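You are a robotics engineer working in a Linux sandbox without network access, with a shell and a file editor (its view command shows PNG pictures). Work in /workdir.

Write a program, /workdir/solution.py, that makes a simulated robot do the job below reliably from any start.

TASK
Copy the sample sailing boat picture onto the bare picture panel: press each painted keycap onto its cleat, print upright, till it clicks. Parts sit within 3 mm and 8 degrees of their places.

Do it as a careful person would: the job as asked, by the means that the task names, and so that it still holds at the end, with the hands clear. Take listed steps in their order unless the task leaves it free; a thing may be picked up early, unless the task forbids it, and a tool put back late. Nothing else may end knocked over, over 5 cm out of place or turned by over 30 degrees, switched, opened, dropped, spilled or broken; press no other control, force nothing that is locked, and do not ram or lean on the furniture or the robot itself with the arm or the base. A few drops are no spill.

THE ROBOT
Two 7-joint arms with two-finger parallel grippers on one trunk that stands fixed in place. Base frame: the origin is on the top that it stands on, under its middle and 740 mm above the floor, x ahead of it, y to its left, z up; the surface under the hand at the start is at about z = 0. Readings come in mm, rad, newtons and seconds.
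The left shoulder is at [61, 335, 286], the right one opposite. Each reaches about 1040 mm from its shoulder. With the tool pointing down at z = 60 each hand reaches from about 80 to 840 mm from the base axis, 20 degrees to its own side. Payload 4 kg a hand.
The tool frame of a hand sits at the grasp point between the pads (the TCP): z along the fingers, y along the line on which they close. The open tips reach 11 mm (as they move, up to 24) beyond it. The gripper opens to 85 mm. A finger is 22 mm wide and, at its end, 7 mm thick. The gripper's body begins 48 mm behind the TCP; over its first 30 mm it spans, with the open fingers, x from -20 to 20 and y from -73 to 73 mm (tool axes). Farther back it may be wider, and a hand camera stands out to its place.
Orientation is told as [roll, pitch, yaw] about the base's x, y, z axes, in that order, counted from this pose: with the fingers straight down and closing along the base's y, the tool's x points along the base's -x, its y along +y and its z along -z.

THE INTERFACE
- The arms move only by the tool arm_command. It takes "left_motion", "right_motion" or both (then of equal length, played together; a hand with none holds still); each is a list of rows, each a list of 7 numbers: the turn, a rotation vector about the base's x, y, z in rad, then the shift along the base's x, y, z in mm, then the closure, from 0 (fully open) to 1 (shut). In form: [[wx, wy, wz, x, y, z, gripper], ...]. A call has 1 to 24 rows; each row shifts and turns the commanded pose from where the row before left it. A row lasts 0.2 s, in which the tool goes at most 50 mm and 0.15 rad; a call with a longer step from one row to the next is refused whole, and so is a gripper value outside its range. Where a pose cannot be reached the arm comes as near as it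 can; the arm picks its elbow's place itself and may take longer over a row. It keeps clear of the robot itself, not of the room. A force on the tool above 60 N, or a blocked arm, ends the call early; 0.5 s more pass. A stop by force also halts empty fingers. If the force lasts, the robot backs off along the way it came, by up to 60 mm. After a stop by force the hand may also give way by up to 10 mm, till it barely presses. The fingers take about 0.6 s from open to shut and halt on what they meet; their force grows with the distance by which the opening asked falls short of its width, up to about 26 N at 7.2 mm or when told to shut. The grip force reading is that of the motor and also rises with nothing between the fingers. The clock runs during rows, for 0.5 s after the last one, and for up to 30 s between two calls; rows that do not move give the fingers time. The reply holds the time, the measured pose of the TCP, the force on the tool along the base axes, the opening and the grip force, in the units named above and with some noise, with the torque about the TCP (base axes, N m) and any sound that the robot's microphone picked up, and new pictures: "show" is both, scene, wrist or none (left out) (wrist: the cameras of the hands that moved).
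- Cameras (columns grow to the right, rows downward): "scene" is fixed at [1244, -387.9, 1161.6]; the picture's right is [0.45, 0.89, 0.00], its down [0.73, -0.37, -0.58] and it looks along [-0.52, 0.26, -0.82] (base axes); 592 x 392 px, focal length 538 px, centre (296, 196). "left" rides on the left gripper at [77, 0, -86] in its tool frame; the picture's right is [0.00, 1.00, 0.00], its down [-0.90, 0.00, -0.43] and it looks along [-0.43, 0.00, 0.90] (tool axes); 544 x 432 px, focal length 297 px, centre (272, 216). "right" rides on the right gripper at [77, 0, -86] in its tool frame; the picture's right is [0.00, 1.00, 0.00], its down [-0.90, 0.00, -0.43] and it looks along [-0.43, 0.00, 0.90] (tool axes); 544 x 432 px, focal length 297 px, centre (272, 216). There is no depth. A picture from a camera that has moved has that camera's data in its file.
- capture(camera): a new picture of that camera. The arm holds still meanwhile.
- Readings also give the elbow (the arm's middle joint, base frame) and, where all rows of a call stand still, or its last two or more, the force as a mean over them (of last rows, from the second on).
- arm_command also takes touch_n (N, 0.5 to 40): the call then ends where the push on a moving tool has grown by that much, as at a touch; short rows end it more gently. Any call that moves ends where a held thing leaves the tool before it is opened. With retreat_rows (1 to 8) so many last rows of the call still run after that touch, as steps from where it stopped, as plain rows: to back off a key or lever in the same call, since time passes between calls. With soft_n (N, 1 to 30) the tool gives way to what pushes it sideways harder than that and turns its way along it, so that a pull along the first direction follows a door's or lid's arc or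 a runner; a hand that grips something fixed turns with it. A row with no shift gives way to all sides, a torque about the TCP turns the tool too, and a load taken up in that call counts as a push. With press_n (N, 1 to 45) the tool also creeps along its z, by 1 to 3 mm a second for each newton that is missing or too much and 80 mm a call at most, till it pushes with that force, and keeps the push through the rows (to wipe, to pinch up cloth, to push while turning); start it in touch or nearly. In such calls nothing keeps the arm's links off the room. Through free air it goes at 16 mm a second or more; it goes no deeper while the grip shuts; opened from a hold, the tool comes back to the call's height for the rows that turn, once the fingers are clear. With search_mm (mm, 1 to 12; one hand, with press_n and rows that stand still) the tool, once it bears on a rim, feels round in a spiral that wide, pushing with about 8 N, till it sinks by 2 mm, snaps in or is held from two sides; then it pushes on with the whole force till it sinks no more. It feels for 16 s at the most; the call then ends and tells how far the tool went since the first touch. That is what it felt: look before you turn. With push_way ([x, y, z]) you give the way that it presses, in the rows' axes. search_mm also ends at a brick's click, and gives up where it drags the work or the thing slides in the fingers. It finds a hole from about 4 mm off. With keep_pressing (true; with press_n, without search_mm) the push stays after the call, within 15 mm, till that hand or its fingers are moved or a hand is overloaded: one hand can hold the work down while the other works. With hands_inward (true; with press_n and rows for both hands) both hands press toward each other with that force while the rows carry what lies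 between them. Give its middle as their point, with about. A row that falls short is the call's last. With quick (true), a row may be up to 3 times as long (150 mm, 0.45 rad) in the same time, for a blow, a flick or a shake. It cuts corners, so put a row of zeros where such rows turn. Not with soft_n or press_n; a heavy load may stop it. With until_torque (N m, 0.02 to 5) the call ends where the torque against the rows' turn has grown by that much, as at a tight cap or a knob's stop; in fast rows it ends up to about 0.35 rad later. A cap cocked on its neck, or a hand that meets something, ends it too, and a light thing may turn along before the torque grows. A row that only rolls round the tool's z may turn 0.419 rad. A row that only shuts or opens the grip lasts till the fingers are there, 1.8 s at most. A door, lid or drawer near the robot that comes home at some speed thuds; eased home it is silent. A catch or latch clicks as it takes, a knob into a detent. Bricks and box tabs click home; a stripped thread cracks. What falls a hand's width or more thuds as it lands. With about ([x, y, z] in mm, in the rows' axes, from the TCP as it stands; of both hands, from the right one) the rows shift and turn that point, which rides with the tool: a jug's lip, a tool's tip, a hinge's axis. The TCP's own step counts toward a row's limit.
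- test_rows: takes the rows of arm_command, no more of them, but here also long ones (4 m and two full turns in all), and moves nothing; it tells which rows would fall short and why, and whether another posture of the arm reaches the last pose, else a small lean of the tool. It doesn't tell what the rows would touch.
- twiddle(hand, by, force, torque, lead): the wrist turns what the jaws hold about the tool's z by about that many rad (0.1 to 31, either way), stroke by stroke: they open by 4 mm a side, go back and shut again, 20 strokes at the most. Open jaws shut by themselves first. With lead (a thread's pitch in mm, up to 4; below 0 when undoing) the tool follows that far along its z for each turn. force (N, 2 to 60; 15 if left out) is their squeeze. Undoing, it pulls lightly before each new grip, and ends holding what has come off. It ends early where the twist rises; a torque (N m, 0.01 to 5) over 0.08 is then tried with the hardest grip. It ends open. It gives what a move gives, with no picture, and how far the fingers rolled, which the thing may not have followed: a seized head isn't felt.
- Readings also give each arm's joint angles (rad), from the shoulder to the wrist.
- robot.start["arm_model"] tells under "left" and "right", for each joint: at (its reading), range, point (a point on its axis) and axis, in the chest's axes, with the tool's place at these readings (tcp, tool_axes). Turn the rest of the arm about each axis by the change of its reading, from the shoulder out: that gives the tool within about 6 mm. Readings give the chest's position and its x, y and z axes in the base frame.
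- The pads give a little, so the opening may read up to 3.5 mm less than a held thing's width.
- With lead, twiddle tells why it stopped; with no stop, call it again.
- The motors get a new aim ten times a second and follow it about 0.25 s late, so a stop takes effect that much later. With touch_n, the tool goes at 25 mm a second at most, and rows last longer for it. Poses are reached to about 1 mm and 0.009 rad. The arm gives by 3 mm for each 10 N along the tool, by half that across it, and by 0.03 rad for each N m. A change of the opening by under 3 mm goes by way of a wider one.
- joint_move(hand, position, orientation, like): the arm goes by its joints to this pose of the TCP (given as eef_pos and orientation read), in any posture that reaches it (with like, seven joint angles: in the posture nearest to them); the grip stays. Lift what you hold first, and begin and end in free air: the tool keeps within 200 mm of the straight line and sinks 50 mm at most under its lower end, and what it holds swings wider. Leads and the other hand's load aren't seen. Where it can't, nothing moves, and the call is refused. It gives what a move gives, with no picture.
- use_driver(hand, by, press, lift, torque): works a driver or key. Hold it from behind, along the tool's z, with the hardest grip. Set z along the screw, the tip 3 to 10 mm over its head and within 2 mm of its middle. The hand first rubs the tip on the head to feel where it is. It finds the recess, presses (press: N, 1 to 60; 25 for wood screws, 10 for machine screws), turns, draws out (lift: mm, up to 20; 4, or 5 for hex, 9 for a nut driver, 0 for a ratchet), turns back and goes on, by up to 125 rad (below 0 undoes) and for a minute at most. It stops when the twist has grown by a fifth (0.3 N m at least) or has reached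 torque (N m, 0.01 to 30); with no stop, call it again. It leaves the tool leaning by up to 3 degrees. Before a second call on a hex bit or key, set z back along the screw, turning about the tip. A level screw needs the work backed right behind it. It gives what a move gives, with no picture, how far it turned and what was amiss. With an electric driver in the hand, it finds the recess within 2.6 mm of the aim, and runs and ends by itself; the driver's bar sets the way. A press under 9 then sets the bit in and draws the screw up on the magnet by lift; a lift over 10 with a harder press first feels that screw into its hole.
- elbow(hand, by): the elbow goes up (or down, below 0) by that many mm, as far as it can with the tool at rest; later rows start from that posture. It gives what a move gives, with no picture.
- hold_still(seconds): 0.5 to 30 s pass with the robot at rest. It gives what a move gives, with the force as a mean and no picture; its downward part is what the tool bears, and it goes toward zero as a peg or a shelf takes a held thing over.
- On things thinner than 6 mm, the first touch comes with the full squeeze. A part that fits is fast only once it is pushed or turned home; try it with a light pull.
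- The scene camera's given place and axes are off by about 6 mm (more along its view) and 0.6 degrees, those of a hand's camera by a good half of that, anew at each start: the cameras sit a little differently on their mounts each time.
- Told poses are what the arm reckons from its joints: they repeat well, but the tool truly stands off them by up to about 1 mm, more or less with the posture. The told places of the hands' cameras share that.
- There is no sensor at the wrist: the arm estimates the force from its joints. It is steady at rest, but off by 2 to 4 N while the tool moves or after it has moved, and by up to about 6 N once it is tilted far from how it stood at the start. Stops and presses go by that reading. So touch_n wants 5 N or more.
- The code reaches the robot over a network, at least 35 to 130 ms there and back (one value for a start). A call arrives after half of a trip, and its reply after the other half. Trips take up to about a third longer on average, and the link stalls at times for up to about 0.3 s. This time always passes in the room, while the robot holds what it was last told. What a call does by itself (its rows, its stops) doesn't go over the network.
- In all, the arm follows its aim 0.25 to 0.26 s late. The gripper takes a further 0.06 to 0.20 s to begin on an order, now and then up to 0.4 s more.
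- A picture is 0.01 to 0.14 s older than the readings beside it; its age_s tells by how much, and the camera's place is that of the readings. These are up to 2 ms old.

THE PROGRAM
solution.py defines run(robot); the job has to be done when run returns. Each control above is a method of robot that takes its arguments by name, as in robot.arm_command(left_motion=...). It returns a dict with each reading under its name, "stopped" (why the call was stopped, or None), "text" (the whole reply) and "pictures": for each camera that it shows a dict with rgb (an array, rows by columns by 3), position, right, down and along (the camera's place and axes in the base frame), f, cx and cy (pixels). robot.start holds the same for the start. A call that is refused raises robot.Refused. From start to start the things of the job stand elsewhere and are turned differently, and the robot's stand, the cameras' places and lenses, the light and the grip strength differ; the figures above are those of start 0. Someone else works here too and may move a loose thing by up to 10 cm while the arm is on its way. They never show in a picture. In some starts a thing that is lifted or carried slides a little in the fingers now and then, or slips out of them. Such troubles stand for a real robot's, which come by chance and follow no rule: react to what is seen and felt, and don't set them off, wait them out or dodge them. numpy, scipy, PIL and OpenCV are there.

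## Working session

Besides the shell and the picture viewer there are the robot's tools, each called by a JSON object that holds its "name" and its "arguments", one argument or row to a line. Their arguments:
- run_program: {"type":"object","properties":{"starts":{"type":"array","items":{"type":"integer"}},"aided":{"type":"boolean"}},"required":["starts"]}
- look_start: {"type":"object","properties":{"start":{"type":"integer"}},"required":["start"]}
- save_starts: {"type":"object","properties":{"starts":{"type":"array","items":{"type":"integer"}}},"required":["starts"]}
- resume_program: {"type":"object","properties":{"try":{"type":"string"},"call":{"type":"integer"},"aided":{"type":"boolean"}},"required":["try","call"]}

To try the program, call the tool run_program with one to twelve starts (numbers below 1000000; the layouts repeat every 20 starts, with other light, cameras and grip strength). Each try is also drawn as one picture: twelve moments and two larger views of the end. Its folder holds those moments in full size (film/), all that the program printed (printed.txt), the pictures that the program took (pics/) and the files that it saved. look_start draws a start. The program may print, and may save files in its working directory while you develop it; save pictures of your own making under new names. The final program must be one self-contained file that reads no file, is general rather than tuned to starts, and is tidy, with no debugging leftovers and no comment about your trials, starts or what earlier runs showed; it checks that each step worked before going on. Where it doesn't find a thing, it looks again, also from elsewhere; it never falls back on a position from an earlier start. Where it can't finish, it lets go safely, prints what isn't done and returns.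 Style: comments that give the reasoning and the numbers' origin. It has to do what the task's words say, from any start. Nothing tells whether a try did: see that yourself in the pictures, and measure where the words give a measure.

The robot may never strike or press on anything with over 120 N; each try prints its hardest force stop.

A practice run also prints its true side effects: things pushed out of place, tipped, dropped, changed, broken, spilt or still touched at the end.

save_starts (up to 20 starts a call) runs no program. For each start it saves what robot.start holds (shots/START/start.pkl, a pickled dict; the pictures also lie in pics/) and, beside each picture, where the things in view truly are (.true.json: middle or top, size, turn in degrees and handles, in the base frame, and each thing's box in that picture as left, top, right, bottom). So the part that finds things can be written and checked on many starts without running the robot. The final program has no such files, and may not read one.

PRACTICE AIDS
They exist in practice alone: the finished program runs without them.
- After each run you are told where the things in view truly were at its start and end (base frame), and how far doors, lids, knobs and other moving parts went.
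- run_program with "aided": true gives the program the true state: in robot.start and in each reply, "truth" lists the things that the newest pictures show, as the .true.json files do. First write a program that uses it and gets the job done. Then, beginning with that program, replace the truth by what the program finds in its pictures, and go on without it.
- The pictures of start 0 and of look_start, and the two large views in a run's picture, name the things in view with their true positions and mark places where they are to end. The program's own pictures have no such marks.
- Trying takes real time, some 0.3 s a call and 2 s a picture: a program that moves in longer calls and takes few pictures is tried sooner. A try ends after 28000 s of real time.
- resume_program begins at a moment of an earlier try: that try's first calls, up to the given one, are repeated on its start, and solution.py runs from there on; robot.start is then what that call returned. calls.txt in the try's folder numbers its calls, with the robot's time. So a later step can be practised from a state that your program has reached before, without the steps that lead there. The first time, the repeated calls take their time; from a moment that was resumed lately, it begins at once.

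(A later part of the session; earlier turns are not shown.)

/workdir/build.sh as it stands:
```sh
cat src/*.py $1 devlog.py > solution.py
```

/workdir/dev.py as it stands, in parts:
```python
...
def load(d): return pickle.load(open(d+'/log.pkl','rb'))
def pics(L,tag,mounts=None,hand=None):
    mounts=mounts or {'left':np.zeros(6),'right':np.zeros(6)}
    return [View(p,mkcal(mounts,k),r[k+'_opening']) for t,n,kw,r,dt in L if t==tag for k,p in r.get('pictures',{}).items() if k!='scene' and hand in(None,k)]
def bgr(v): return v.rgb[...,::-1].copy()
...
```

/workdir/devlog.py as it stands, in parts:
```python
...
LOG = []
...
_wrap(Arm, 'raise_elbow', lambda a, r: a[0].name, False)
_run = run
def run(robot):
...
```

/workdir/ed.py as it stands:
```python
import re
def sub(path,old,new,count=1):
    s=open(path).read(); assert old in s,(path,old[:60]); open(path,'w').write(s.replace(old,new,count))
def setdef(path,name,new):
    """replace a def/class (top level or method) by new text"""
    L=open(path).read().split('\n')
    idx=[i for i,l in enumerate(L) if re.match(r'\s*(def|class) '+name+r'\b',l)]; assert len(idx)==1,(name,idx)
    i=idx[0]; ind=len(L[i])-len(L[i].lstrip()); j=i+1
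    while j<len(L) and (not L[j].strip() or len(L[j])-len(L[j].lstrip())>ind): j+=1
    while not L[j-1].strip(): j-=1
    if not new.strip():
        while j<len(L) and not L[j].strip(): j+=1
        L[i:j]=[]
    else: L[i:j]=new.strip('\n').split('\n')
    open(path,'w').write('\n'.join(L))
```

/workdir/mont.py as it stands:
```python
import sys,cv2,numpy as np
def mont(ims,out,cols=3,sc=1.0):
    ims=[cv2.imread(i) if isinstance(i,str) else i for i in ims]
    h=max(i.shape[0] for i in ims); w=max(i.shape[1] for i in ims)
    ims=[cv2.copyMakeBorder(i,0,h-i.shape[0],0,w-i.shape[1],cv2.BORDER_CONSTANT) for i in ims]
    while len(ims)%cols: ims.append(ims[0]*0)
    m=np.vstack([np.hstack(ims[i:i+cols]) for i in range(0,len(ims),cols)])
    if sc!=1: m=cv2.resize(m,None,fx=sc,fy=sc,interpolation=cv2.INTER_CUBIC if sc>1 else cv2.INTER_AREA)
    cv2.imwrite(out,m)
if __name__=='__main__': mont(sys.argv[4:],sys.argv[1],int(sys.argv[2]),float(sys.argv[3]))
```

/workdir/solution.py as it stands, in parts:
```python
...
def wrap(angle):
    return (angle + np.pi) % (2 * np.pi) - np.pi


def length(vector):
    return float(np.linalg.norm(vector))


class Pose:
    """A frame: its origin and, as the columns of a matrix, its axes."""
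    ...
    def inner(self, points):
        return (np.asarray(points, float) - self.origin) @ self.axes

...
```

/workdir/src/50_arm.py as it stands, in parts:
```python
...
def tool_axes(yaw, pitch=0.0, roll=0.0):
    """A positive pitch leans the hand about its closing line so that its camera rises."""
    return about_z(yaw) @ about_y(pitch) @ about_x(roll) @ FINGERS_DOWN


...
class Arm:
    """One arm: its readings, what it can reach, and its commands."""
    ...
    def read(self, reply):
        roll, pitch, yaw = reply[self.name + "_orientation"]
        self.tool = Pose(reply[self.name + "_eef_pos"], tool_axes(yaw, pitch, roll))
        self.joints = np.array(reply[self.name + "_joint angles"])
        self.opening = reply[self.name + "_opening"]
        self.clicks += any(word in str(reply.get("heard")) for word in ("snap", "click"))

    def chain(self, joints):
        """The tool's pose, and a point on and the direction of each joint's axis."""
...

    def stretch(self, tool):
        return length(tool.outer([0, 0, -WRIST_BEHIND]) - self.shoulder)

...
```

```bash
cd /workdir && cut -c1-210 runs/008_start0/trace.txt; echo; cut -c1-210 runs/008_start13/trace.txt | head -36
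```

```text
  11.9 #3 raise_elbow right
  34.2 #10 raise_elbow right
  44.0 #15 calibrate right [-0.9 -1.6  1.2 -4.6 -3.5 -3.1]
  60.5 #19 raise_elbow left
  85.7 #28 calibrate left [ 0.7 -0.3 -4.6 -1.1 -4.2 -0. ]
  97.0 #29 identify 1 None
  97.0 #29 SETBACK in study the brown X is not where it was seen
  99.9 #31 recover left [764.3 125.2 192.9] F [0.6 0.9 1.1] open 85.1 [  0.9 -13.6  -4.6]
 114.2 #34 identify 1 brown X [ 769.8 -208.6    6.5] yaw 29 tilt 0 r 0.67
 118.4 #35 identify 2 brown X [ 769.7 -208.5    6.5] yaw 28 tilt 0 r 0.61
 122.1 #36 identify 2 brown X [ 769.6 -208.5    6.5] yaw 28 tilt 0 r 0.60
 122.1 #36 study (brown X [ 769.6 -208.5    6.5] yaw 28 tilt 0 r 0.60, (right, hold [-151.7   11.5    0. ] w 18 open 32 cost 0.20 grip [-2.   0.  21.9], True))
 130.6 #42 feel 8N False right [ 768.1 -210.6   27.9] F [-0.3 -0.8  1.9] open 32.3
 137.2 #48 feel 10N False right [ 767.7 -210.5   38.1] F [-1.2  2.  -0.8] open 16.3
 137.2 #48 pick right [ 767.7 -210.5   38.1] F [-1.2  2.  -0.8] open 16.3
 140.6 #49 track_panel True [520.9  70.1] -0.16
 140.6 #49 fit_held [-2.   0.  21.9] zx 11.4 -> ([-1.9 -0.  23.2] zx 11.4, 0.65)
 147.2 #54 feel 6N True right [447.3  26.4  60.5] F [-1.2  0.3  2.9] open 16.3
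 149.3 #55 feel 20N True right [447.6  26.8  59. ] F [ 0.1 -0.4  1.9] open 16.3
 152.7 #58 track_panel True [521.   70.7] -0.13
 152.7 #58 seen_on brown X@-70,-44 off [-0.1 -0.1  0. ] r 0.36
 152.7 #58 SETBACK in confirm the brown X did not click
 155.1 #60 recover right [429.7  27.  182.6] F [-0.2  0.5  1.7] open 85.1 [179.5   0.    0.1]
 156.6 #61 identify 1 brown X [450.6  27.3  37.5] yaw -0 tilt 0 r 0.52
 160.3 #62 identify 2 brown X [450.7  27.2  37.5] yaw 0 tilt 0 r 0.43
 160.3 #62 study (brown X [450.7  27.2  37.5] yaw 0 tilt 0 r 0.43, None)
 172.2 #68    ! press_home stopped in row 13 (right hand): the force on the tool changed by as much as was asked; the commanded pose now lies on the row's line, as far along as the tool got snap
 172.2 #68 feel 28N True right [451.   27.2  68.1] F [-1.1 -0.5  4.4] open 0.0
 174.3 #70 track_panel True [519.9  70.5] -0.07
 174.3 #70 seen_on brown X@-70,-44 off [ 0.4 -0.1  0. ] r 0.34
 174.3 #70 press_home right [451.1  26.5 107.5] F [0.9 0.2 0.8] open 84.7 [ 0.3 -0.3  0. ]
 174.3 #70 advance ok filled 1 loose 17

 176.1 #71 raise_elbow right
 178.3 #72 identify 1 brown space bar [277.5 158.7  15.5] yaw 85 tilt 0 r 0.82
 182.7 #73 identify 2 brown space bar [277.5 157.6  15.5] yaw 85 tilt 0 r 0.71
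 182.7 #73 study (brown space bar [277.5 157.6  15.5] yaw 85 tilt 0 r 0.71, (right, hold [-94.6   0.    0. ] w 18 open 32 cost 0.00 grip [ 0.   0.  21.2], True))
 190.6 #79 feel 8N False right [276.7 156.4  36.4] F [-0.7  1.2  2.5] open 31.9
 196.9 #85 feel 10N False right [277.7 158.3  46.2] F [ 1.  -1.2 -0.4] open 16.0
 196.9 #85 pick right [277.7 158.3  46.2] F [ 1.  -1.2 -0.4] open 16.0
 200.7 #86 track_panel True [520.2  70.9] -0.00
 200.7 #86 fit_held [ 0.   0.  21.2] zx 0.0 -> ([-1.  -0.  21.5] zx -3.2, 0.60)
 206.4 #91 feel 6N True right [522.9  26.7  66.7] F [ 1.3 -2.4  2.3] open 14.4
 213.0 #97 feel 6N True right [523.5  27.   66.6] F [ 1.2 -1.7  1.9] open 14.4
 220.0 #103 feel 6N True right [521.3  26.9  67.2] F [3.3 1.2 2.1] open 14.4
 227.0 #109 feel 6N True right [522.9  28.   67.9] F [ 1.3 -3.1  3.4] open 14.4
 231.5 #113 feel 6N True right [522.5  26.6  65.4] F [0.3 1.3 3. ] open 14.4
 237.8 #119 feel 6N True right [528.   27.7  68.5] F [-2.2 -0.6  2. ] open 14.4
 244.9 #125 feel 6N True right [519.5  27.   67.7] F [2.1 0.2 2.2] open 14.4
 246.4 #126 SETBACK in mount the brown space bar does not go onto its cleat
 251.9 #129 feel 6N True right [ 502.8 -280.5   34.7] F [-0.1  0.1  1.7] open 14.4
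 255.2 #132 set_down right [ 502.2 -279.8   60.3] F [ 1.4 -1.6 -1.5] open 25.8 [-180.   -3.    0.]
 256.8 #133 recover right [ 484.  -280.8  181.3] F [-0.1  1.   1.3] open 84.7 [179.9   0.    0.1]
 258.9 #134 identify 1 brown space bar [ 499.5 -280.3    6.5] yaw -0 tilt 0 r 0.67
 263.1 #135 identify 2 brown space bar [ 499.5 -280.3    6.5] yaw 0 tilt 0 r 0.67
 267.7 #136 identify 2 brown space bar [ 499.6 -280.1    6.5] yaw 0 tilt 0 r 0.66
 267.7 #136 study (brown space bar [ 499.6 -280.1    6.5] yaw 0 tilt 0 r 0.66, (right, hold [-179.9    0.     0. ] w 18 open 32 cost 0.00 grip [ 0.   0.  21.2], True))
 275.9 #142 feel 8N False right [ 499.7 -280.2   27.2] F [0.8 0.5 2.4] open 31.9
 279.6 #145 feel 10N False right [ 499.5 -280.1   38. ] F [ 2.  -0.4 -0.9] open 16.3
 279.6 #145 pick right [ 499.5 -280.1   38. ] F [ 2.  -0.4 -0.9] open 16.3
 282.6 #146 track_panel True [519.4  70.9] -0.15
 282.6 #146 fit_held [ 0.   0.  21.2] zx 0.0 -> ([-0.  -0.  21.2] zx 0.6, 0.74)
 288.6 #151 feel 6N True right [518.4  26.8  61.7] F [-1.5 -0.1 -0.2] open 16.3
 295.4 #157 feel 6N True right [520.6  27.7  62.9] F [-1.5 -1.   2. ] open 16.3
 302.3 #163 feel 6N True right [518.1  27.1  60.2] F [1.9 0.5 2.2] open 16.3
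 304.3 #164    ! mount stopped in row 7 (right hand): the force on the tool changed by as much as was asked; the commanded pose now lies on the row's line, as far along as the tool got snap
 304.3 #164 feel 20N True right [518.4  26.9  58.6] F [ 2.7 -2.1  2.4] open 16.3
 308.3 #167 track_panel True [519.3  71. ] -0.18
 308.3 #167 seen_on brown space bar@0,-44 off [-0.2 -0.4  0. ] r 0.56
 308.3 #167 advance ok filled 2 loose 16

 310.5 #168 identify 1 white Enter [365.2 -20.1  15.5] yaw 93 tilt 0 r 0.70
 315.1 #169 identify 2 white Enter [365.2 -20.1  15.5] yaw 92 tilt 0 r 0.61
 315.1 #169 study (white Enter [365.2 -20.1  15.5] yaw 92 tilt 0 r 0.61, (right, hold [-87.6   0.    0. ] w 18 open 32 cost 0.00 grip [ 0.   0.  21.2], True))
 323.9 #175 feel 8N False right [365.5 -19.7  35.6] F [0.2 1.2 3. ] open 32.3
 330.3 #181 feel 10N False right [365.3 -20.1  46.8] F [-0.8 -0.1  0.4] open 16.0
 330.3 #181 pick right [365.3 -20.1  46.8] F [-0.8 -0.1  0.4] open 16.0
 334.3 #182 track_panel True [519.3  71.2] -0.17
 334.3 #182 fit_held [ 0.   0.  21.2] zx 0.0 -> ([-1.3 -0.  21.2] zx -0.6, 0.42)
 340.8 #187 feel 6N True right [545.8  56.4  60.1] F [-0.2 -1.4  2.2] open 16.0
 343.0 #188    ! mount stopped in row 8 (right hand): the force on the tool changed by as much as was asked; the commanded pose now lies on the row's line, as far along as the tool got snap
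 343.0 #188 feel 20N True right [545.4  56.1  59.2] F [ 0.3 -1.4  2.3] open 16.0
 346.9 #191 track_panel True [519.2  70.8] -0.17
 346.9 #191 seen_on white Enter@25,-14 off [-0.1  0.   0. ] r 0.57
 346.9 #191 advance ok filled 3 loose 15

 349.8 #192 identify 1 green Tab [339.  201.6  15.5] yaw -41 tilt 0 r 0.86
 354.1 #193 identify 2 green Tab [339.1 201.7  15.5] yaw -41 tilt 0 r 0.85
 362.9 #195 identify 2 green Tab [339.1 201.8  15.5] yaw -41 tilt 0 r 0.67
 362.9 #195 study (green Tab [339.1 201.8  15.5] yaw -41 tilt 0 r 0.67, (left, hold [-41.3  11.5   0. ] w 18 open 32 cost 0.20 grip [-2.  -0.  21.9], True))
 370.1 #200 feel 8N False left [340.4 201.   37.5] F [-0.9  0.3  1.6] open 31.9
 376.6 #206 feel 10N False left [341.3 199.6  47.7] F [-0.5 -0.1 -0.5] open 16.7
 376.6 #206 pick left [341.3 199.6  47.7] F [-0.5 -0.1 -0.5] open 16.7
 378.8 #207 raise_elbow left
 378.8 #207 SETBACK in mount no way for the left arm
 392.7 #211 feel 6N False left [228.4 -56.7  37. ] F [-0.5  0.5  2.5] open 16.7
 395.5 #213 set_down left [228.1 -56.5  61.3] F [-0.6  1.  -1.2] open 29.3 [-41.   11.5   0.2]
 398.4 #214 raise_elbow left

  22.8 #7 raise_elbow left
  43.0 #15 calibrate left [-1.1  0.4  0.7 -2.9 -2.5 -2.2]
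  57.5 #19 raise_elbow right
  83.4 #28 calibrate right [-1.8  0.6  3.6  0.6 -0.5  0.6]
  91.5 #29 identify 1 brown X [ 230.3 -129.4   15.5] yaw -141 tilt 0 r 0.74
  96.3 #30 identify 2 brown X [ 230.  -129.9   17. ] yaw -140 tilt 2 r 0.67
 100.4 #31 identify 2 brown X [ 230.1 -130.3   15.5] yaw -140 tilt 0 r 0.75
 100.4 #31 study (brown X [ 230.1 -130.3   15.5] yaw -140 tilt 0 r 0.75, (right, hold [-139.6    0.     0. ] w 18 open 32 cost 0.15 grip [-1.5  0.  21.2], True))
 109.2 #37 feel 8N False right [ 231.2 -129.5   36.1] F [ 0.5 -0.7  0.2] open 31.9
 115.6 #43 feel 10N False right [ 231.3 -129.6   47. ] F [-1.4 -1.4 -0.5] open 16.4
 115.6 #43 pick right [ 231.3 -129.6   47. ] F [-1.4 -1.4 -0.5] open 16.4
 118.8 #44 track_panel True [480.1 -70.1] -179.96
 118.8 #44 fit_held [-1.5  0.  21.2] zx 0.0 -> ([-2.7  0.  21.3] zx 0.1, 0.74)
 122.6 #46 feel 6N True right [552.5 -26.3  59.5] F [-1.4  0.6  1.3] open 16.4
 124.8 #47    ! mount stopped in row 8 (right hand): the force on the tool changed by as much as was asked; the commanded pose now lies on the row's line, as far along as the tool got snap
 124.8 #47 feel 20N True right [552.4 -26.4  58.1] F [ 0.3 -0.2  0.9] open 16.4
 128.3 #50 track_panel True [480.6 -69.9] 179.87
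 128.3 #50 seen_on brown X@-70,-44 off [0.2 0.1 0. ] r 0.42
 128.3 #50 advance ok filled 1 loose 18

 130.7 #51 identify 1 brown space bar [787.6  34.5  15.5] yaw 79 tilt 0 r 0.82
 138.1 #53 identify 2 brown space bar [788.   34.7  15.5] yaw -101 tilt 0 r 0.76
 141.4 #54 identify 2 brown space bar [788.2  34.7  15.5] yaw -101 tilt 0 r 0.78
 141.4 #54 study (brown space bar [788.2  34.7  15.5] yaw -101 tilt 0 r 0.78, (right, hold [-101.2   37.2    0. ] w 18 open 32 cost 0.65 grip [-6.4  0.  22.6], False))
 146.7 #57 feel 8N False right [786.5  26.7  37.8] F [ 0.2 -1.5  0.8] open 31.6
 153.0 #63 feel 10N False right [786.1  26.3  47. ] F [ 0.6  0.  -1.1] open 16.7
 153.0 #63 pick right [786.1  26.3  47. ] F [ 0.6  0.  -1.1] open 16.7
 159.4 #65 feel 6N False right [223.6 197.7  28.1] F [1.3 0.5 2.6] open 16.7
 161.9 #67 set_down right [223.  197.4  52.5] F [ 0.  -0.5 -0.7] open 29.1 [-101.    37.2   -0.2]
 164.4 #68 raise_elbow right
 168.6 #69 advance ok filled 1 loose 18

 170.8 #70 identify 1 brown space bar [224.5 205.8   6.5] yaw 79 tilt 0 r 0.62
 175.0 #71 identify 2 brown space bar [224.5 205.9   6.5] yaw -101 tilt 0 r 0.62
 176.7 #72 raise_elbow right
 180.6 #73 identify 2 brown space bar [224.4 206.6   6.5] yaw 79 tilt 0 r 0.44
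```

```bash
cd /workdir && cat > calls.py <<'EOF'
exec(open('dev.py').read())
L=load(sys.argv[1])
for rng in sys.argv[2:]:
  a,b=map(int,rng.split('-'))
  for i in range(a,b+1):
    t,n,kw,r,dt=L[i]; h='left' if 'left_motion' in kw or kw.get('hand')=='left' else 'right'; p=L[i-1][3]
    rows=np.array(kw.get(h+'_motion',[[0]*7])); 
    print(i,t,h[0],len(rows),'cmd',rows[:,3:6].sum(0).round(1),(rows[:,:3].sum(0)*1e3).round(),'miss',(np.subtract(r[h+'_eef_pos'],p[h+'_eef_pos'])-rows[:,3:6].sum(0)).round(1),'o',np.round(np.array(r[h+'_orientation'])*1e3).astype(int),'z',r[h+'_eef_pos'][2],'op',r[h+'_opening'],'%.1fs'%(r['clock']-p['clock']),(r['stopped'] or '')[:18])
EOF
python calls.py runs/008_start0 37-56 85-91; python - <<'EOF'
import os; os.chdir('/workdir'); exec(open('dev.py').read())
L=load('runs/008_start0'); print(np.array(L[0][3]['arm_model']['left']['range']).T); print(L[55][3]['text'][:700]); print(L[206][3]['left_joint angles'],L[206][3]['left_elbow'],L[207][3]['left_joint angles'],L[207][3]['left_elbow'])
L=load('runs/008_start13'); print(L[-1][3]['right_joint angles'],L[-1][3]['right_elbow'],L[-1][3]['right_eef_pos'])
EOF
tail -n +37 runs/008_start13/trace.txt | cut -c1-200 | head -24
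```

```text
37 pick r 2 cmd [0. 0. 0.] [0. 0. 0.] miss [-0.1  0.1 -0.5] o [    2   201 -2644] z 76.3 op 32.3 2.6s 
38 pick r 3 cmd [  4.9   2.4 -28.3] [ 1.  2. -4.] miss [-0.  -0.3 -0.4] o [    2   199 -2644] z 47.6 op 32.3 1.2s 
39 pick r 2 cmd [0.  0.3 0.4] [ 2.  0. -4.] miss [0.2 0.7 0.5] o [   -3   197 -2651] z 48.5 op 32.3 1.1s 
40 pick r 2 cmd [-0.2 -0.7 -0.5] [-1. -4.  2.] miss [-0.4 -0.4 -0.5] o [   -3   197 -2651] z 47.5 op 32.3 1.0s 
41 pick r 2 cmd [0.4 0.4 0.5] [-1. -4.  2.] miss [-0.   0.6  0.3] o [    3   202 -2650] z 48.3 op 32.3 0.9s 
42 pick r 5 cmd [  3.5   1.2 -19.9] [-0. -0.  0.] miss [ 0.6 -0.9 -0.5] o [    3   202 -2650] z 27.9 op 32.3 1.7s 
43 pick r 2 cmd [-0.6  0.9  0.5] [2. 3. 2.] miss [-0.4  0.1 -0.1] o [   -2   201 -2644] z 28.3 op 32.3 0.9s 
44 pick r 2 cmd [ 0.4 -0.1  0.1] [-2. -0. -5.] miss [ 0.6 -0.2  0.4] o [    0   201 -2644] z 28.8 op 32.3 1.1s 
45 pick r 2 cmd [-0.6  0.2 -0.4] [-0.  1. -4.] miss [-0.4  0.4  0.3] o [    0   201 -2653] z 28.7 op 32.3 1.0s 
46 pick r 2 cmd [ 0.4 -0.4 -0.3] [-0.  1.  5.] miss [ 0.7 -0.2  0.7] o [    0   201 -2653] z 29.1 op 32.3 1.0s 
47 pick r 2 cmd [0. 0. 0.] [0. 0. 0.] miss [-0.9  0.3 -0.9] o [    0   199 -2648] z 28.2 op 16.3 1.4s 
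48 pick r 3 cmd [ 0.  0. 10.] [-0. -0.  0.] miss [ 0.4 -0.9 -0.1] o [    0   199 -2648] z 38.1 op 16.3 1.2s 
49 mount r 14 cmd [-319.2  238.2   43.3] [   0.   -1. -495.] miss [-1.   0.8  0.7] o [   3  197 3140] z 82.1 op 16.3 3.4s 
50 mount r 2 cmd [  0.5  -1.7 -12.5] [ 3. -3. -1.] miss [ 0.2  0.2 -1.1] o [  -5  202 3138] z 68.5 op 16.3 1.2s 
51 mount r 2 cmd [-0.2 -0.2  1.1] [-5.  2. -0.] miss [ 0.3  0.3 -0. ] o [   3  199 3140] z 69.6 op 16.3 1.0s 
52 mount r 2 cmd [-0.3 -0.3  0. ] [ 3. -1. -1.] miss [ 0.  -0.9 -0. ] o [   3  199 3140] z 69.6 op 16.3 1.0s 
53 mount r 2 cmd [-0.   0.9  0. ] [ 3. -1. -1.] miss [0.3 0.2 0.2] o [  -5  202 3138] z 69.8 op 16.3 1.1s 
54 mount r 9 cmd [  0.   0. -13.] [-0. -0. -0.] miss [-1.  -0.6  3.7] o [  -5  202 3138] z 60.5 op 16.3 2.3s stopped in row 9 (
55 mount r 8 cmd [  0.   0. -16.] [-0. -0. -0.] miss [ 0.3  0.4 14.5] o [  -5  202 3138] z 59.0 op 16.3 2.1s stopped in row 7 (
56 mount r 2 cmd [0. 0. 0.] [0. 0. 0.] miss [ 0.6  0.8 -0.2] o [  -5  202 3138] z 58.8 op 21.7 1.2s 
85 pick r 2 cmd [ 0.  0. 10.] [-0. -0.  0.] miss [-0.1  0.1 -0.5] o [    0    -2 -1654] z 46.2 op 16.0 1.0s 
86 mount r 16 cmd [ 242.1 -131.3   34.5] [    1.    -1. -1489.] miss [ 0.2 -0.1  0.3] o [   7    4 3141] z 81.0 op 14.4 3.8s 
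87 mount r 2 cmd [  2.4   0.5 -13.1] [ 7. 61.  0.] miss [ 0.7 -0.6 -0.1] o [   2  -54 3138] z 67.8 op 14.4 1.1s 
88 mount r 2 cmd [-0.7  0.6  0.1] [2. 3. 3.] miss [ 0.7 -0.6  0. ] o [    2   -59 -3142] z 67.9 op 14.4 1.0s 
89 mount r 2 cmd [-0.7  0.6 -0. ] [ 2. -2.  0.] miss [ 0.6 -0.5 -0.2] o [   2  -57 3142] z 67.7 op 14.4 1.0s 
90 mount r 2 cmd [-0.6  0.5  0.2] [ 2. -0. -1.] miss [ 0.6 -0.5 -0.3] o [  -5  -56 3138] z 67.6 op 14.4 1.0s 
91 mount r 9 cmd [  0.   0. -13.] [-0.  0.  0.] miss [-0.1 -0.2 12.1] o [  -1  -52 3138] z 66.7 op 14.4 1.6s stopped in row 5 (
[[-3.05 -2.2  -3.05  0.03 -3.05 -2.04 -3.05]
 [ 3.05  2.2   3.05  2.53  3.05  2.04  3.05]]
clock: 149.3
left_eef_pos: [441.1, 289.6, 470.2]
left_orientation: [0.007, -0.005, -0.505]
left_contact_force: [0.1, 1.4, 1.3]
left_moment: [-0.11, 0.05, -0.08]
left_opening: 85.1
left_grip_force: 0.1
left_joint angles: [1.005, 0.377, 1.478, 1.159, -0.4, 1.909, -2.314]
left_elbow: [155.1, 200.2, 675.0]
right_eef_pos: [447.6, 26.8, 59.0]
right_orientation: [-0.005, 0.202, 3.138]
right_contact_force: [0.1, -0.4, 1.9]
right_moment: [-0.09, -0.07, 0.03]
right_opening: 16.3
right_grip_force: 25.6
right_joint angles: [1.049, 0.738, 0.344, 1.724, -0.161, 0.571, -0.679]
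right_elbow: [206.9, -86.0, 596.2]
right joints allow a turn about the tool's z of: [3.142, -4.712]
chest position: [0.0, -0.1, 285
[1.173, 0.834, 1.051, 2.126, -0.794, 0.922, -2.037] [190.0, 41.9, 563.9] [0.73, 0.609, 0.351, 2.114, -0.229, 0.658, -2.648] [244.9, 172.2, 629.9]
[1.117, 0.895, -0.278, 1.424, 0.29, 0.86, 3.033] [209.0, -38.0, 550.0] [224.4, 201.4, 37.8]
 180.6 #73 study (brown space bar [224.4 206.6   6.5] yaw 79 tilt 0 r 0.44, (right, hold [78.8  0.   0. ] w 18 open 32 cost 0.00 grip [ 0.   0.  21.2], True))
 188.5 #79 feel 8N False right [224.1 206.7  27.4] F [ 1.5 -0.1  1.3] open 31.9
 191.9 #82 feel 10N False right [224.2 206.5  38. ] F [-1.   0.1 -2.7] open 16.1
 191.9 #82 pick right [224.2 206.5  38. ] F [-1.   0.1 -2.7] open 16.1
 193.5 #83 raise_elbow right
 193.5 #83 SETBACK in mount no way for the right arm
 196.1 #85 raise_elbow right
 200.6 #88 feel 6N False right [225.1 204.6  28.2] F [0.3 0.4 1.1] open 16.1
 203.0 #90 set_down right [224.6 204.8  53.2] F [ 0.4  1.4 -1.4] open 27.9 [78.9  0.1  0. ]
 204.2 #91 raise_elbow right
 204.2 #91 SETBACK in recover no way for the right arm
 205.7 #92 raise_elbow right
 205.7 #92 SETBACK in study no way for the right arm
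 208.3 #94 raise_elbow right
 210.2 #95 recover right [237.4 218.1 182.1] F [-0.6  0.9 -2.7] open 85.2 [48.7  0.2  0.4]
 212.0 #96 identify 1 brown space bar [225.7 205.8   6.5] yaw 79 tilt 0 r 0.64
 214.8 #97 identify 2 brown space bar [224.7 201.6   6.7] yaw 79 tilt 1 r 0.39
 216.8 #98 raise_elbow right
 218.6 #99 identify 1 brown space bar [223.4 201.4   7.7] yaw 79 tilt 100 r 0.39
 219.9 #100 raise_elbow right
 223.8 #101 identify 2 brown space bar [225.4 204.3   6.5] yaw 79 tilt 0 r 0.42
 228.3 #102 identify 2 brown space bar [224.7 201.4   6.5] yaw 79 tilt 0 r 0.36
 228.3 #102 study (brown space bar [224.7 201.4   6.5] yaw 79 tilt 0 r 0.36, (right, hold [78.9  0.   0. ] w 18 open 32 cost 0.00 grip [ 0.   0.  21.2], True))
 233.0 #105 feel 8N False right [224.8 200.7  27.1] F [ 0.1 -0.2  0.7] open 31.6
```

```bash
cd /workdir && python - <<'EOF'
exec(open('dev.py').read())
L=load('runs/008_start0')
for i,k in ((86,5),(146,5),(49,7),(182,12)):
    r=L[i][3]; ro,p,y=r['right_orientation']; T=Pose(r['right_eef_pos'],tool_axes(y,p,ro))
    t=min(r['truth'],key=lambda t:length(T.origin-t['centre'])); print(i,T.inner(t['centre']),t['yaw'],t['tilt'],len(r['truth']))
m=L[0][3]['arm_model']
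for h in m: print(h,m[h]['at'])
class F: start=L[0][3]
for h in m:
    a=Arm(F,h); t,p,ax=a.chain(np.zeros(7)); print(p.round().tolist(),ax.round(1).tolist(),t.origin,t.axes.round(2).tolist())
EOF
python - <<'EOF'
import sys; sys.path.insert(0,'/workdir')
from ed import *
sub('/workdir/src/50_arm.py','    def stretch(self, tool):','''    def step_toward(self, joints, goal, free=np.ones(7)):
        """The least change of the free joints that takes the tool to a goal close by.

        That is how the robot follows rows; it weighs a shift of a metre like a turn of a radian.
        """
        tool, points, axes = self.chain(joints)
        jacobian = np.vstack([np.cross(axes, tool.origin - points).T / 1000, axes.T]) * free
        miss = np.r_[(goal.origin - tool.origin) / 1000, cv2.Rodrigues(goal.axes @ tool.axes.T)[0][:, 0]]
        return jacobian.T @ np.linalg.solve(jacobian @ jacobian.T + 1e-5 * np.eye(6), miss)

    def stretch(self, tool):''')
EOF
cat > jm.py <<'EOF'

def run(robot):
    a=Arm(robot,'right')
    for pos,yaw in (([750,-250,250],2.6),([300,-100,250],-1.0),([600,-200,260],0.0)):
        g=Pose(pos,tool_axes(yaw)); q=a.joints.copy(); q[2]=0
        for _ in range(30):
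            d=a.step_toward(q,g,np.arange(7)!=2); q=wrap(q+d/max(1,np.abs(d).max()/.5))
        q0=a.joints; t0=LOG[-1][3]['clock']
        r=robot.joint_move(hand='right',position=pos,orientation=[0,0,yaw],like=q.tolist()); a.read(r)
        print('from',q0.round(2).tolist(),'like',q.round(2).tolist(),'diff',(a.joints-q).round(3).tolist(),a.tool.origin-g.origin,'dt',r['clock']-t0,'rt',LOG[-1][4],[k for k in r if not k.startswith(('left_','right_'))])
EOF
sed 's/^_run = run/exec(open("\/dev\/null").read())\n_run = run/' devlog.py > /dev/null; cat src/*.py jm.py devlog.py > solution.py
```

```text
86 [-2.1  -0.28 25.99] -180.0 3 16
146 [ 0.46 -0.62 20.7 ] -180.0 1 16
49 [-0.7  -0.57 21.38] 1.0 1 16
182 [-2.06 -0.45 20.91] 0.0 0 16
left [0.21729, 0.32585, -0.392, 1.40115, 0.12444, 1.43937, 2.53474]
right [-0.53931, 0.4585, -0.96552, 1.66644, 0.39567, 1.22784, 2.62532]
[[60.0, 330.0, 158.0], [60.0, 335.0, 286.0], [60.0, 342.0, 496.0], [60.0, 335.0, 707.0], [60.0, 329.0, 915.0], [60.0, 329.0, 1021.0], [60.0, 329.0, 1188.0]] [[0.0, 0.0, -1.0], [0.0, 1.0, 0.0], [-0.0, -0.0, 1.0], [0.0, 1.0, -0.0], [-0.0, 0.0, 1.0], [-0.0, 1.0, 0.0], [-0.0, -0.0, 1.0]] [  59.74  328.45 1330.38] [[-1.0, -0.0, -0.0], [0.0, -1.0, -0.0], [-0.0, -0.0, 1.0]]
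[[60.0, -330.0, 158.0], [60.0, -335.0, 286.0], [60.0, -342.0, 496.0], [60.0, -335.0, 707.0], [60.0, -329.0, 915.0], [60.0, -329.0, 1021.0], [60.0, -329.0, 1189.0]] [[0.0, 0.0, 1.0], [-0.0, 1.0, 0.0], [0.0, 0.0, -1.0], [-0.0, 1.0, 0.0], [-0.0, 0.0, -1.0], [-0.0, 1.0, 0.0], [0.0, 0.0, -1.0]] [  59.96 -328.85 1330.51] [[-1.0, -0.0, -0.0], [0.0, -1.0, -0.0], [-0.0, -0.0, 1.0]]
```

{"name": "run_program", "arguments": {
  "starts": [0],
  "aided": true
}}

```text
start 0: the program crashed; ended at 0 s after 1 calls; force stops 0; side effects: none; picture: runs/009_start0/film.png
truly, at the start (base frame, mm): bare picture panel middle [520.0, 70.0, 23.0], turned 0.0 degrees; wide painted keycap middle [587.0, -102.0, 16.0], turned 38.0 degrees; wide painted keycap middle [174.0, 55.0, 16.0], turned 75.0 degrees; wide painted keycap middle [686.0, 100.0, 16.0], turned 149.0 degrees; long painted keycap middle [867.0, -90.0, 16.0], turned -90.0 degrees; long painted keycap middle [727.0, -90.0, 16.0], turned -123.0 degrees; painted space bar middle [277.0, 157.0, 16.0], turned -95.0 degrees; square painted keycap middle [763.0, 114.0, 16.0], turned 27.0 degrees; square painted keycap middle [770.0, -209.0, 7.0], turned 28.0 degrees; wide painted keycap middle [389.0, -169.0, 7.0], turned 50.0 degrees; wide painted keycap middle [767.0, 51.0, 16.0], turned 139.0 degrees; wide painted keycap middle [308.0, -159.0, 7.0], turned 179.0 degrees; square painted keycap middle [767.0, 201.0, 16.0], turned -153.0 degrees; wide painted keycap middle [365.0, -21.0, 16.0], turned 93.0 degrees; square painted keycap middle [295.0, 36.0, 16.0], turned 165.0 degrees; wide painted keycap middle [234.0, -257.0, 7.0], turned 73.0 degrees
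truly, at the end (base frame, mm): bare picture panel middle [520.0, 70.0, 23.0], turned 0.0 degrees; wide painted keycap middle [587.0, -102.0, 16.0], turned 38.0 degrees; wide painted keycap middle [174.0, 55.0, 16.0], turned 75.0 degrees; wide painted keycap middle [686.0, 100.0, 16.0], turned 149.0 degrees; long painted keycap middle [867.0, -90.0, 16.0], turned -90.0 degrees; long painted keycap middle [727.0, -90.0, 16.0], turned -123.0 degrees; painted space bar middle [277.0, 157.0, 16.0], turned -95.0 degrees; square painted keycap middle [763.0, 114.0, 16.0], turned 27.0 degrees; square painted keycap middle [770.0, -209.0, 7.0], turned 28.0 degrees; wide painted keycap middle [389.0, -169.0, 7.0], turned 50.0 degrees; wide painted keycap middle [767.0, 51.0, 16.0], turned 139.0 degrees; wide painted keycap middle [308.0, -159.0, 7.0], turned 179.0 degrees; square painted keycap middle [767.0, 201.0, 16.0], turned -153.0 degrees; wide painted keycap middle [365.0, -21.0, 16.0], turned 93.0 degrees; square painted keycap middle [295.0, 36.0, 16.0], turned 165.0 degrees; wide painted keycap middle [234.0, -257.0, 7.0], turned 73.0 degrees
real 0 s, in calls 0 s
Traceback (most recent call last):
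  File "solution.py", line 1841, in run
    try: _run(_Rec(robot))
         ~~~~^^^^^^^^^^^^^
  File "solution.py", line 1772, in run
    r=robot.joint_move(hand='right',position=pos,orientation=[0,0,yaw],like=q.tolist()); a.read(r)
  File "solution.py", line 1790, in g
    t = _tm.time(); rep = f(**kw)
                          ~^^^^^^
Refused: it found no way there; nothing moved
```

```bash
cd /workdir && wc -l src/*.py && grep -ho "^ *def [a-z_]*" src/*.py | sort | uniq -d; python - <<'EOF'
exec(open('dev.py').read())
L=load('runs/009_start0')
class F: start=L[0][3]
a=Arm(F,'right')
for pos,yaw in (([750,-250,250],2.6),([300,-100,250],-1.0),([600,-200,260],0.0)):
    g=Pose(pos,tool_axes(yaw)); q=a.joints.copy(); q[2]=0
    for _ in range(30):
        d=a.step_toward(q,g,np.arange(7)!=2); q=wrap(q+d/max(1,np.abs(d).max()/.5))
    print(a.joints,q,np.array([a.chain(x)[0].origin for x in np.linspace(a.joints,q,5)]).round().tolist()); a.joints=q
EOF
```

```text
  166 src/10_base.py
  197 src/20_view.py
   52 src/25_search.py
  114 src/30_panel.py
  240 src/40_caps.py
  259 src/50_arm.py
   85 src/55_hold.py
  225 src/60_bench.py
  123 src/70_stock.py
  302 src/80_job.py
 1763 total
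    def __init__
    def score
[-0.54  0.46 -0.96  1.67  0.4   1.23  2.62] [ 0.11  1.01  0.    0.42  0.    1.7  -0.66] [[467.0, -279.0, 252.0], [546.0, -285.0, 256.0], [618.0, -291.0, 249.0], [679.0, -285.0, 242.0], [725.0, -253.0, 240.0]]
[ 0.11  1.01  0.    0.42  0.    1.7  -0.66] [0.76 0.13 0.   1.92 0.   1.1  1.38] [[725.0, -253.0, 240.0], [650.0, -162.0, 266.0], [546.0, -102.0, 277.0], [424.0, -80.0, 272.0], [300.0, -100.0, 250.0]]
[0.76 0.13 0.   1.92 0.   1.1  1.38] [0.23 0.63 0.   1.13 0.   1.39 2.91] [[300.0, -100.0, 250.0], [378.0, -97.0, 261.0], [457.0, -113.0, 266.0], [532.0, -148.0, 266.0], [600.0, -200.0, 260.0]]
```

```bash
cd /workdir && sed -i 's/\[750,-250,250\]/[680,-300,200]/; s/\[300,-100,250\]/[300,-100,200]/; s/\[600,-200,260\]/[350,-500,200]/' jm.py && cat src/*.py jm.py devlog.py > solution.py
```

```text
(no output)
```

{"name": "run_program", "arguments": {
  "starts": [0],
  "aided": true
}}

```text
start 0: the program ran to its end; ended at 29 s after 3 calls; force stops 0; side effects: none; picture: runs/010_start0/film.png
truly, at the start (base frame, mm): bare picture panel middle [520.0, 70.0, 23.0], turned 0.0 degrees; wide painted keycap middle [587.0, -102.0, 16.0], turned 38.0 degrees; wide painted keycap middle [174.0, 55.0, 16.0], turned 75.0 degrees; wide painted keycap middle [686.0, 100.0, 16.0], turned 149.0 degrees; long painted keycap middle [867.0, -90.0, 16.0], turned -90.0 degrees; long painted keycap middle [727.0, -90.0, 16.0], turned -123.0 degrees; painted space bar middle [277.0, 157.0, 16.0], turned -95.0 degrees; square painted keycap middle [763.0, 114.0, 16.0], turned 27.0 degrees; square painted keycap middle [770.0, -209.0, 7.0], turned 28.0 degrees; wide painted keycap middle [389.0, -169.0, 7.0],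 turned 50.0 degrees; wide painted keycap middle [767.0, 51.0, 16.0], turned 139.0 degrees; wide painted keycap middle [308.0, -159.0, 7.0], turned 179.0 degrees; square painted keycap middle [767.0, 201.0, 16.0], turned -153.0 degrees; wide painted keycap middle [365.0, -21.0, 16.0], turned 93.0 degrees; square painted keycap middle [295.0, 36.0, 16.0], turned 165.0 degrees; wide painted keycap middle [234.0, -257.0, 7.0], turned 73.0 degrees
truly, at the end (base frame, mm): bare picture panel middle [520.0, 70.0, 23.0], turned 0.0 degrees; wide painted keycap middle [587.0, -102.0, 16.0], turned 38.0 degrees; wide painted keycap middle [174.0, 55.0, 16.0], turned 75.0 degrees; wide painted keycap middle [686.0, 100.0, 16.0], turned 149.0 degrees; long painted keycap middle [867.0, -90.0, 16.0], turned -90.0 degrees; long painted keycap middle [727.0, -90.0, 16.0], turned -123.0 degrees; painted space bar middle [277.0, 157.0, 16.0], turned -95.0 degrees; square painted keycap middle [763.0, 114.0, 16.0], turned 27.0 degrees; square painted keycap middle [770.0, -209.0, 7.0], turned 28.0 degrees; wide painted keycap middle [389.0, -169.0, 7.0], turned 50.0 degrees; wide painted keycap middle [767.0, 51.0, 16.0], turned 139.0 degrees; wide painted keycap middle [308.0, -159.0, 7.0], turned 179.0 degrees; square painted keycap middle [767.0, 201.0, 16.0], turned -153.0 degrees; wide painted keycap middle [365.0, -21.0, 16.0], turned 93.0 degrees; square painted keycap middle [295.0, 36.0, 16.0], turned 165.0 degrees; wide painted keycap middle [234.0, -257.0, 7.0], turned 73.0 degrees
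from [-0.54, 0.46, -0.96, 1.67, 0.4, 1.23, 2.62] like [0.05, 0.84, 0.0, 0.92, 0.0, 1.38, -0.59] diff [-0.006, 0.001, -0.009, -0.002, 0.002, 0.003, 0.005] [0.  0.7 0.1] dt 10.0 rt 10.640639781951904 ['stopped', 'text', 'clock', 'chest position', 'chest axes', 'truth', 'pictures']
from [0.04, 0.84, -0.01, 0.92, 0.0, 1.39, -0.58] like [0.76, 0.19, 0.0, 2.02, 0.0, 0.93, 1.38] diff [-0.015, -0.001, -0.017, 0.003, 0.003, -0.003, -0.002] [-0.5  0.  -0.3] dt 6.5 rt 7.169900417327881 ['stopped', 'text', 'clock', 'chest position', 'chest axes', 'truth', 'pictures']
from [0.74, 0.19, -0.02, 2.02, 0.0, 0.92, 1.38] like [-0.53, 0.2, 0.0, 2.01, 0.0, 0.93, -2.61] diff [0.073, -0.002, 0.091, 0.005, -0.026, -0.003, 0.035] [ 0.2 -0.1 -0.3] dt 12.3 rt 9.781022071838379 ['stopped', 'text', 'clock', 'chest position', 'chest axes', 'truth', 'pictures']
real 28 s, in calls 28 s
```

```bash
cd /workdir && ls runs/010_start0/film; cut -c1-200 runs/010_start0/calls.txt
```

```text
00_0s.png
01_0s.png
02_10s.png
03_10s.png
04_10s.png
05_17s.png
06_17s.png
07_29s.png
08_29s.png
09_29s.png
10_29s.png
11_29s.png
1 10.0 s joint_move
2 16.5 s joint_move
3 28.8 s joint_move
```

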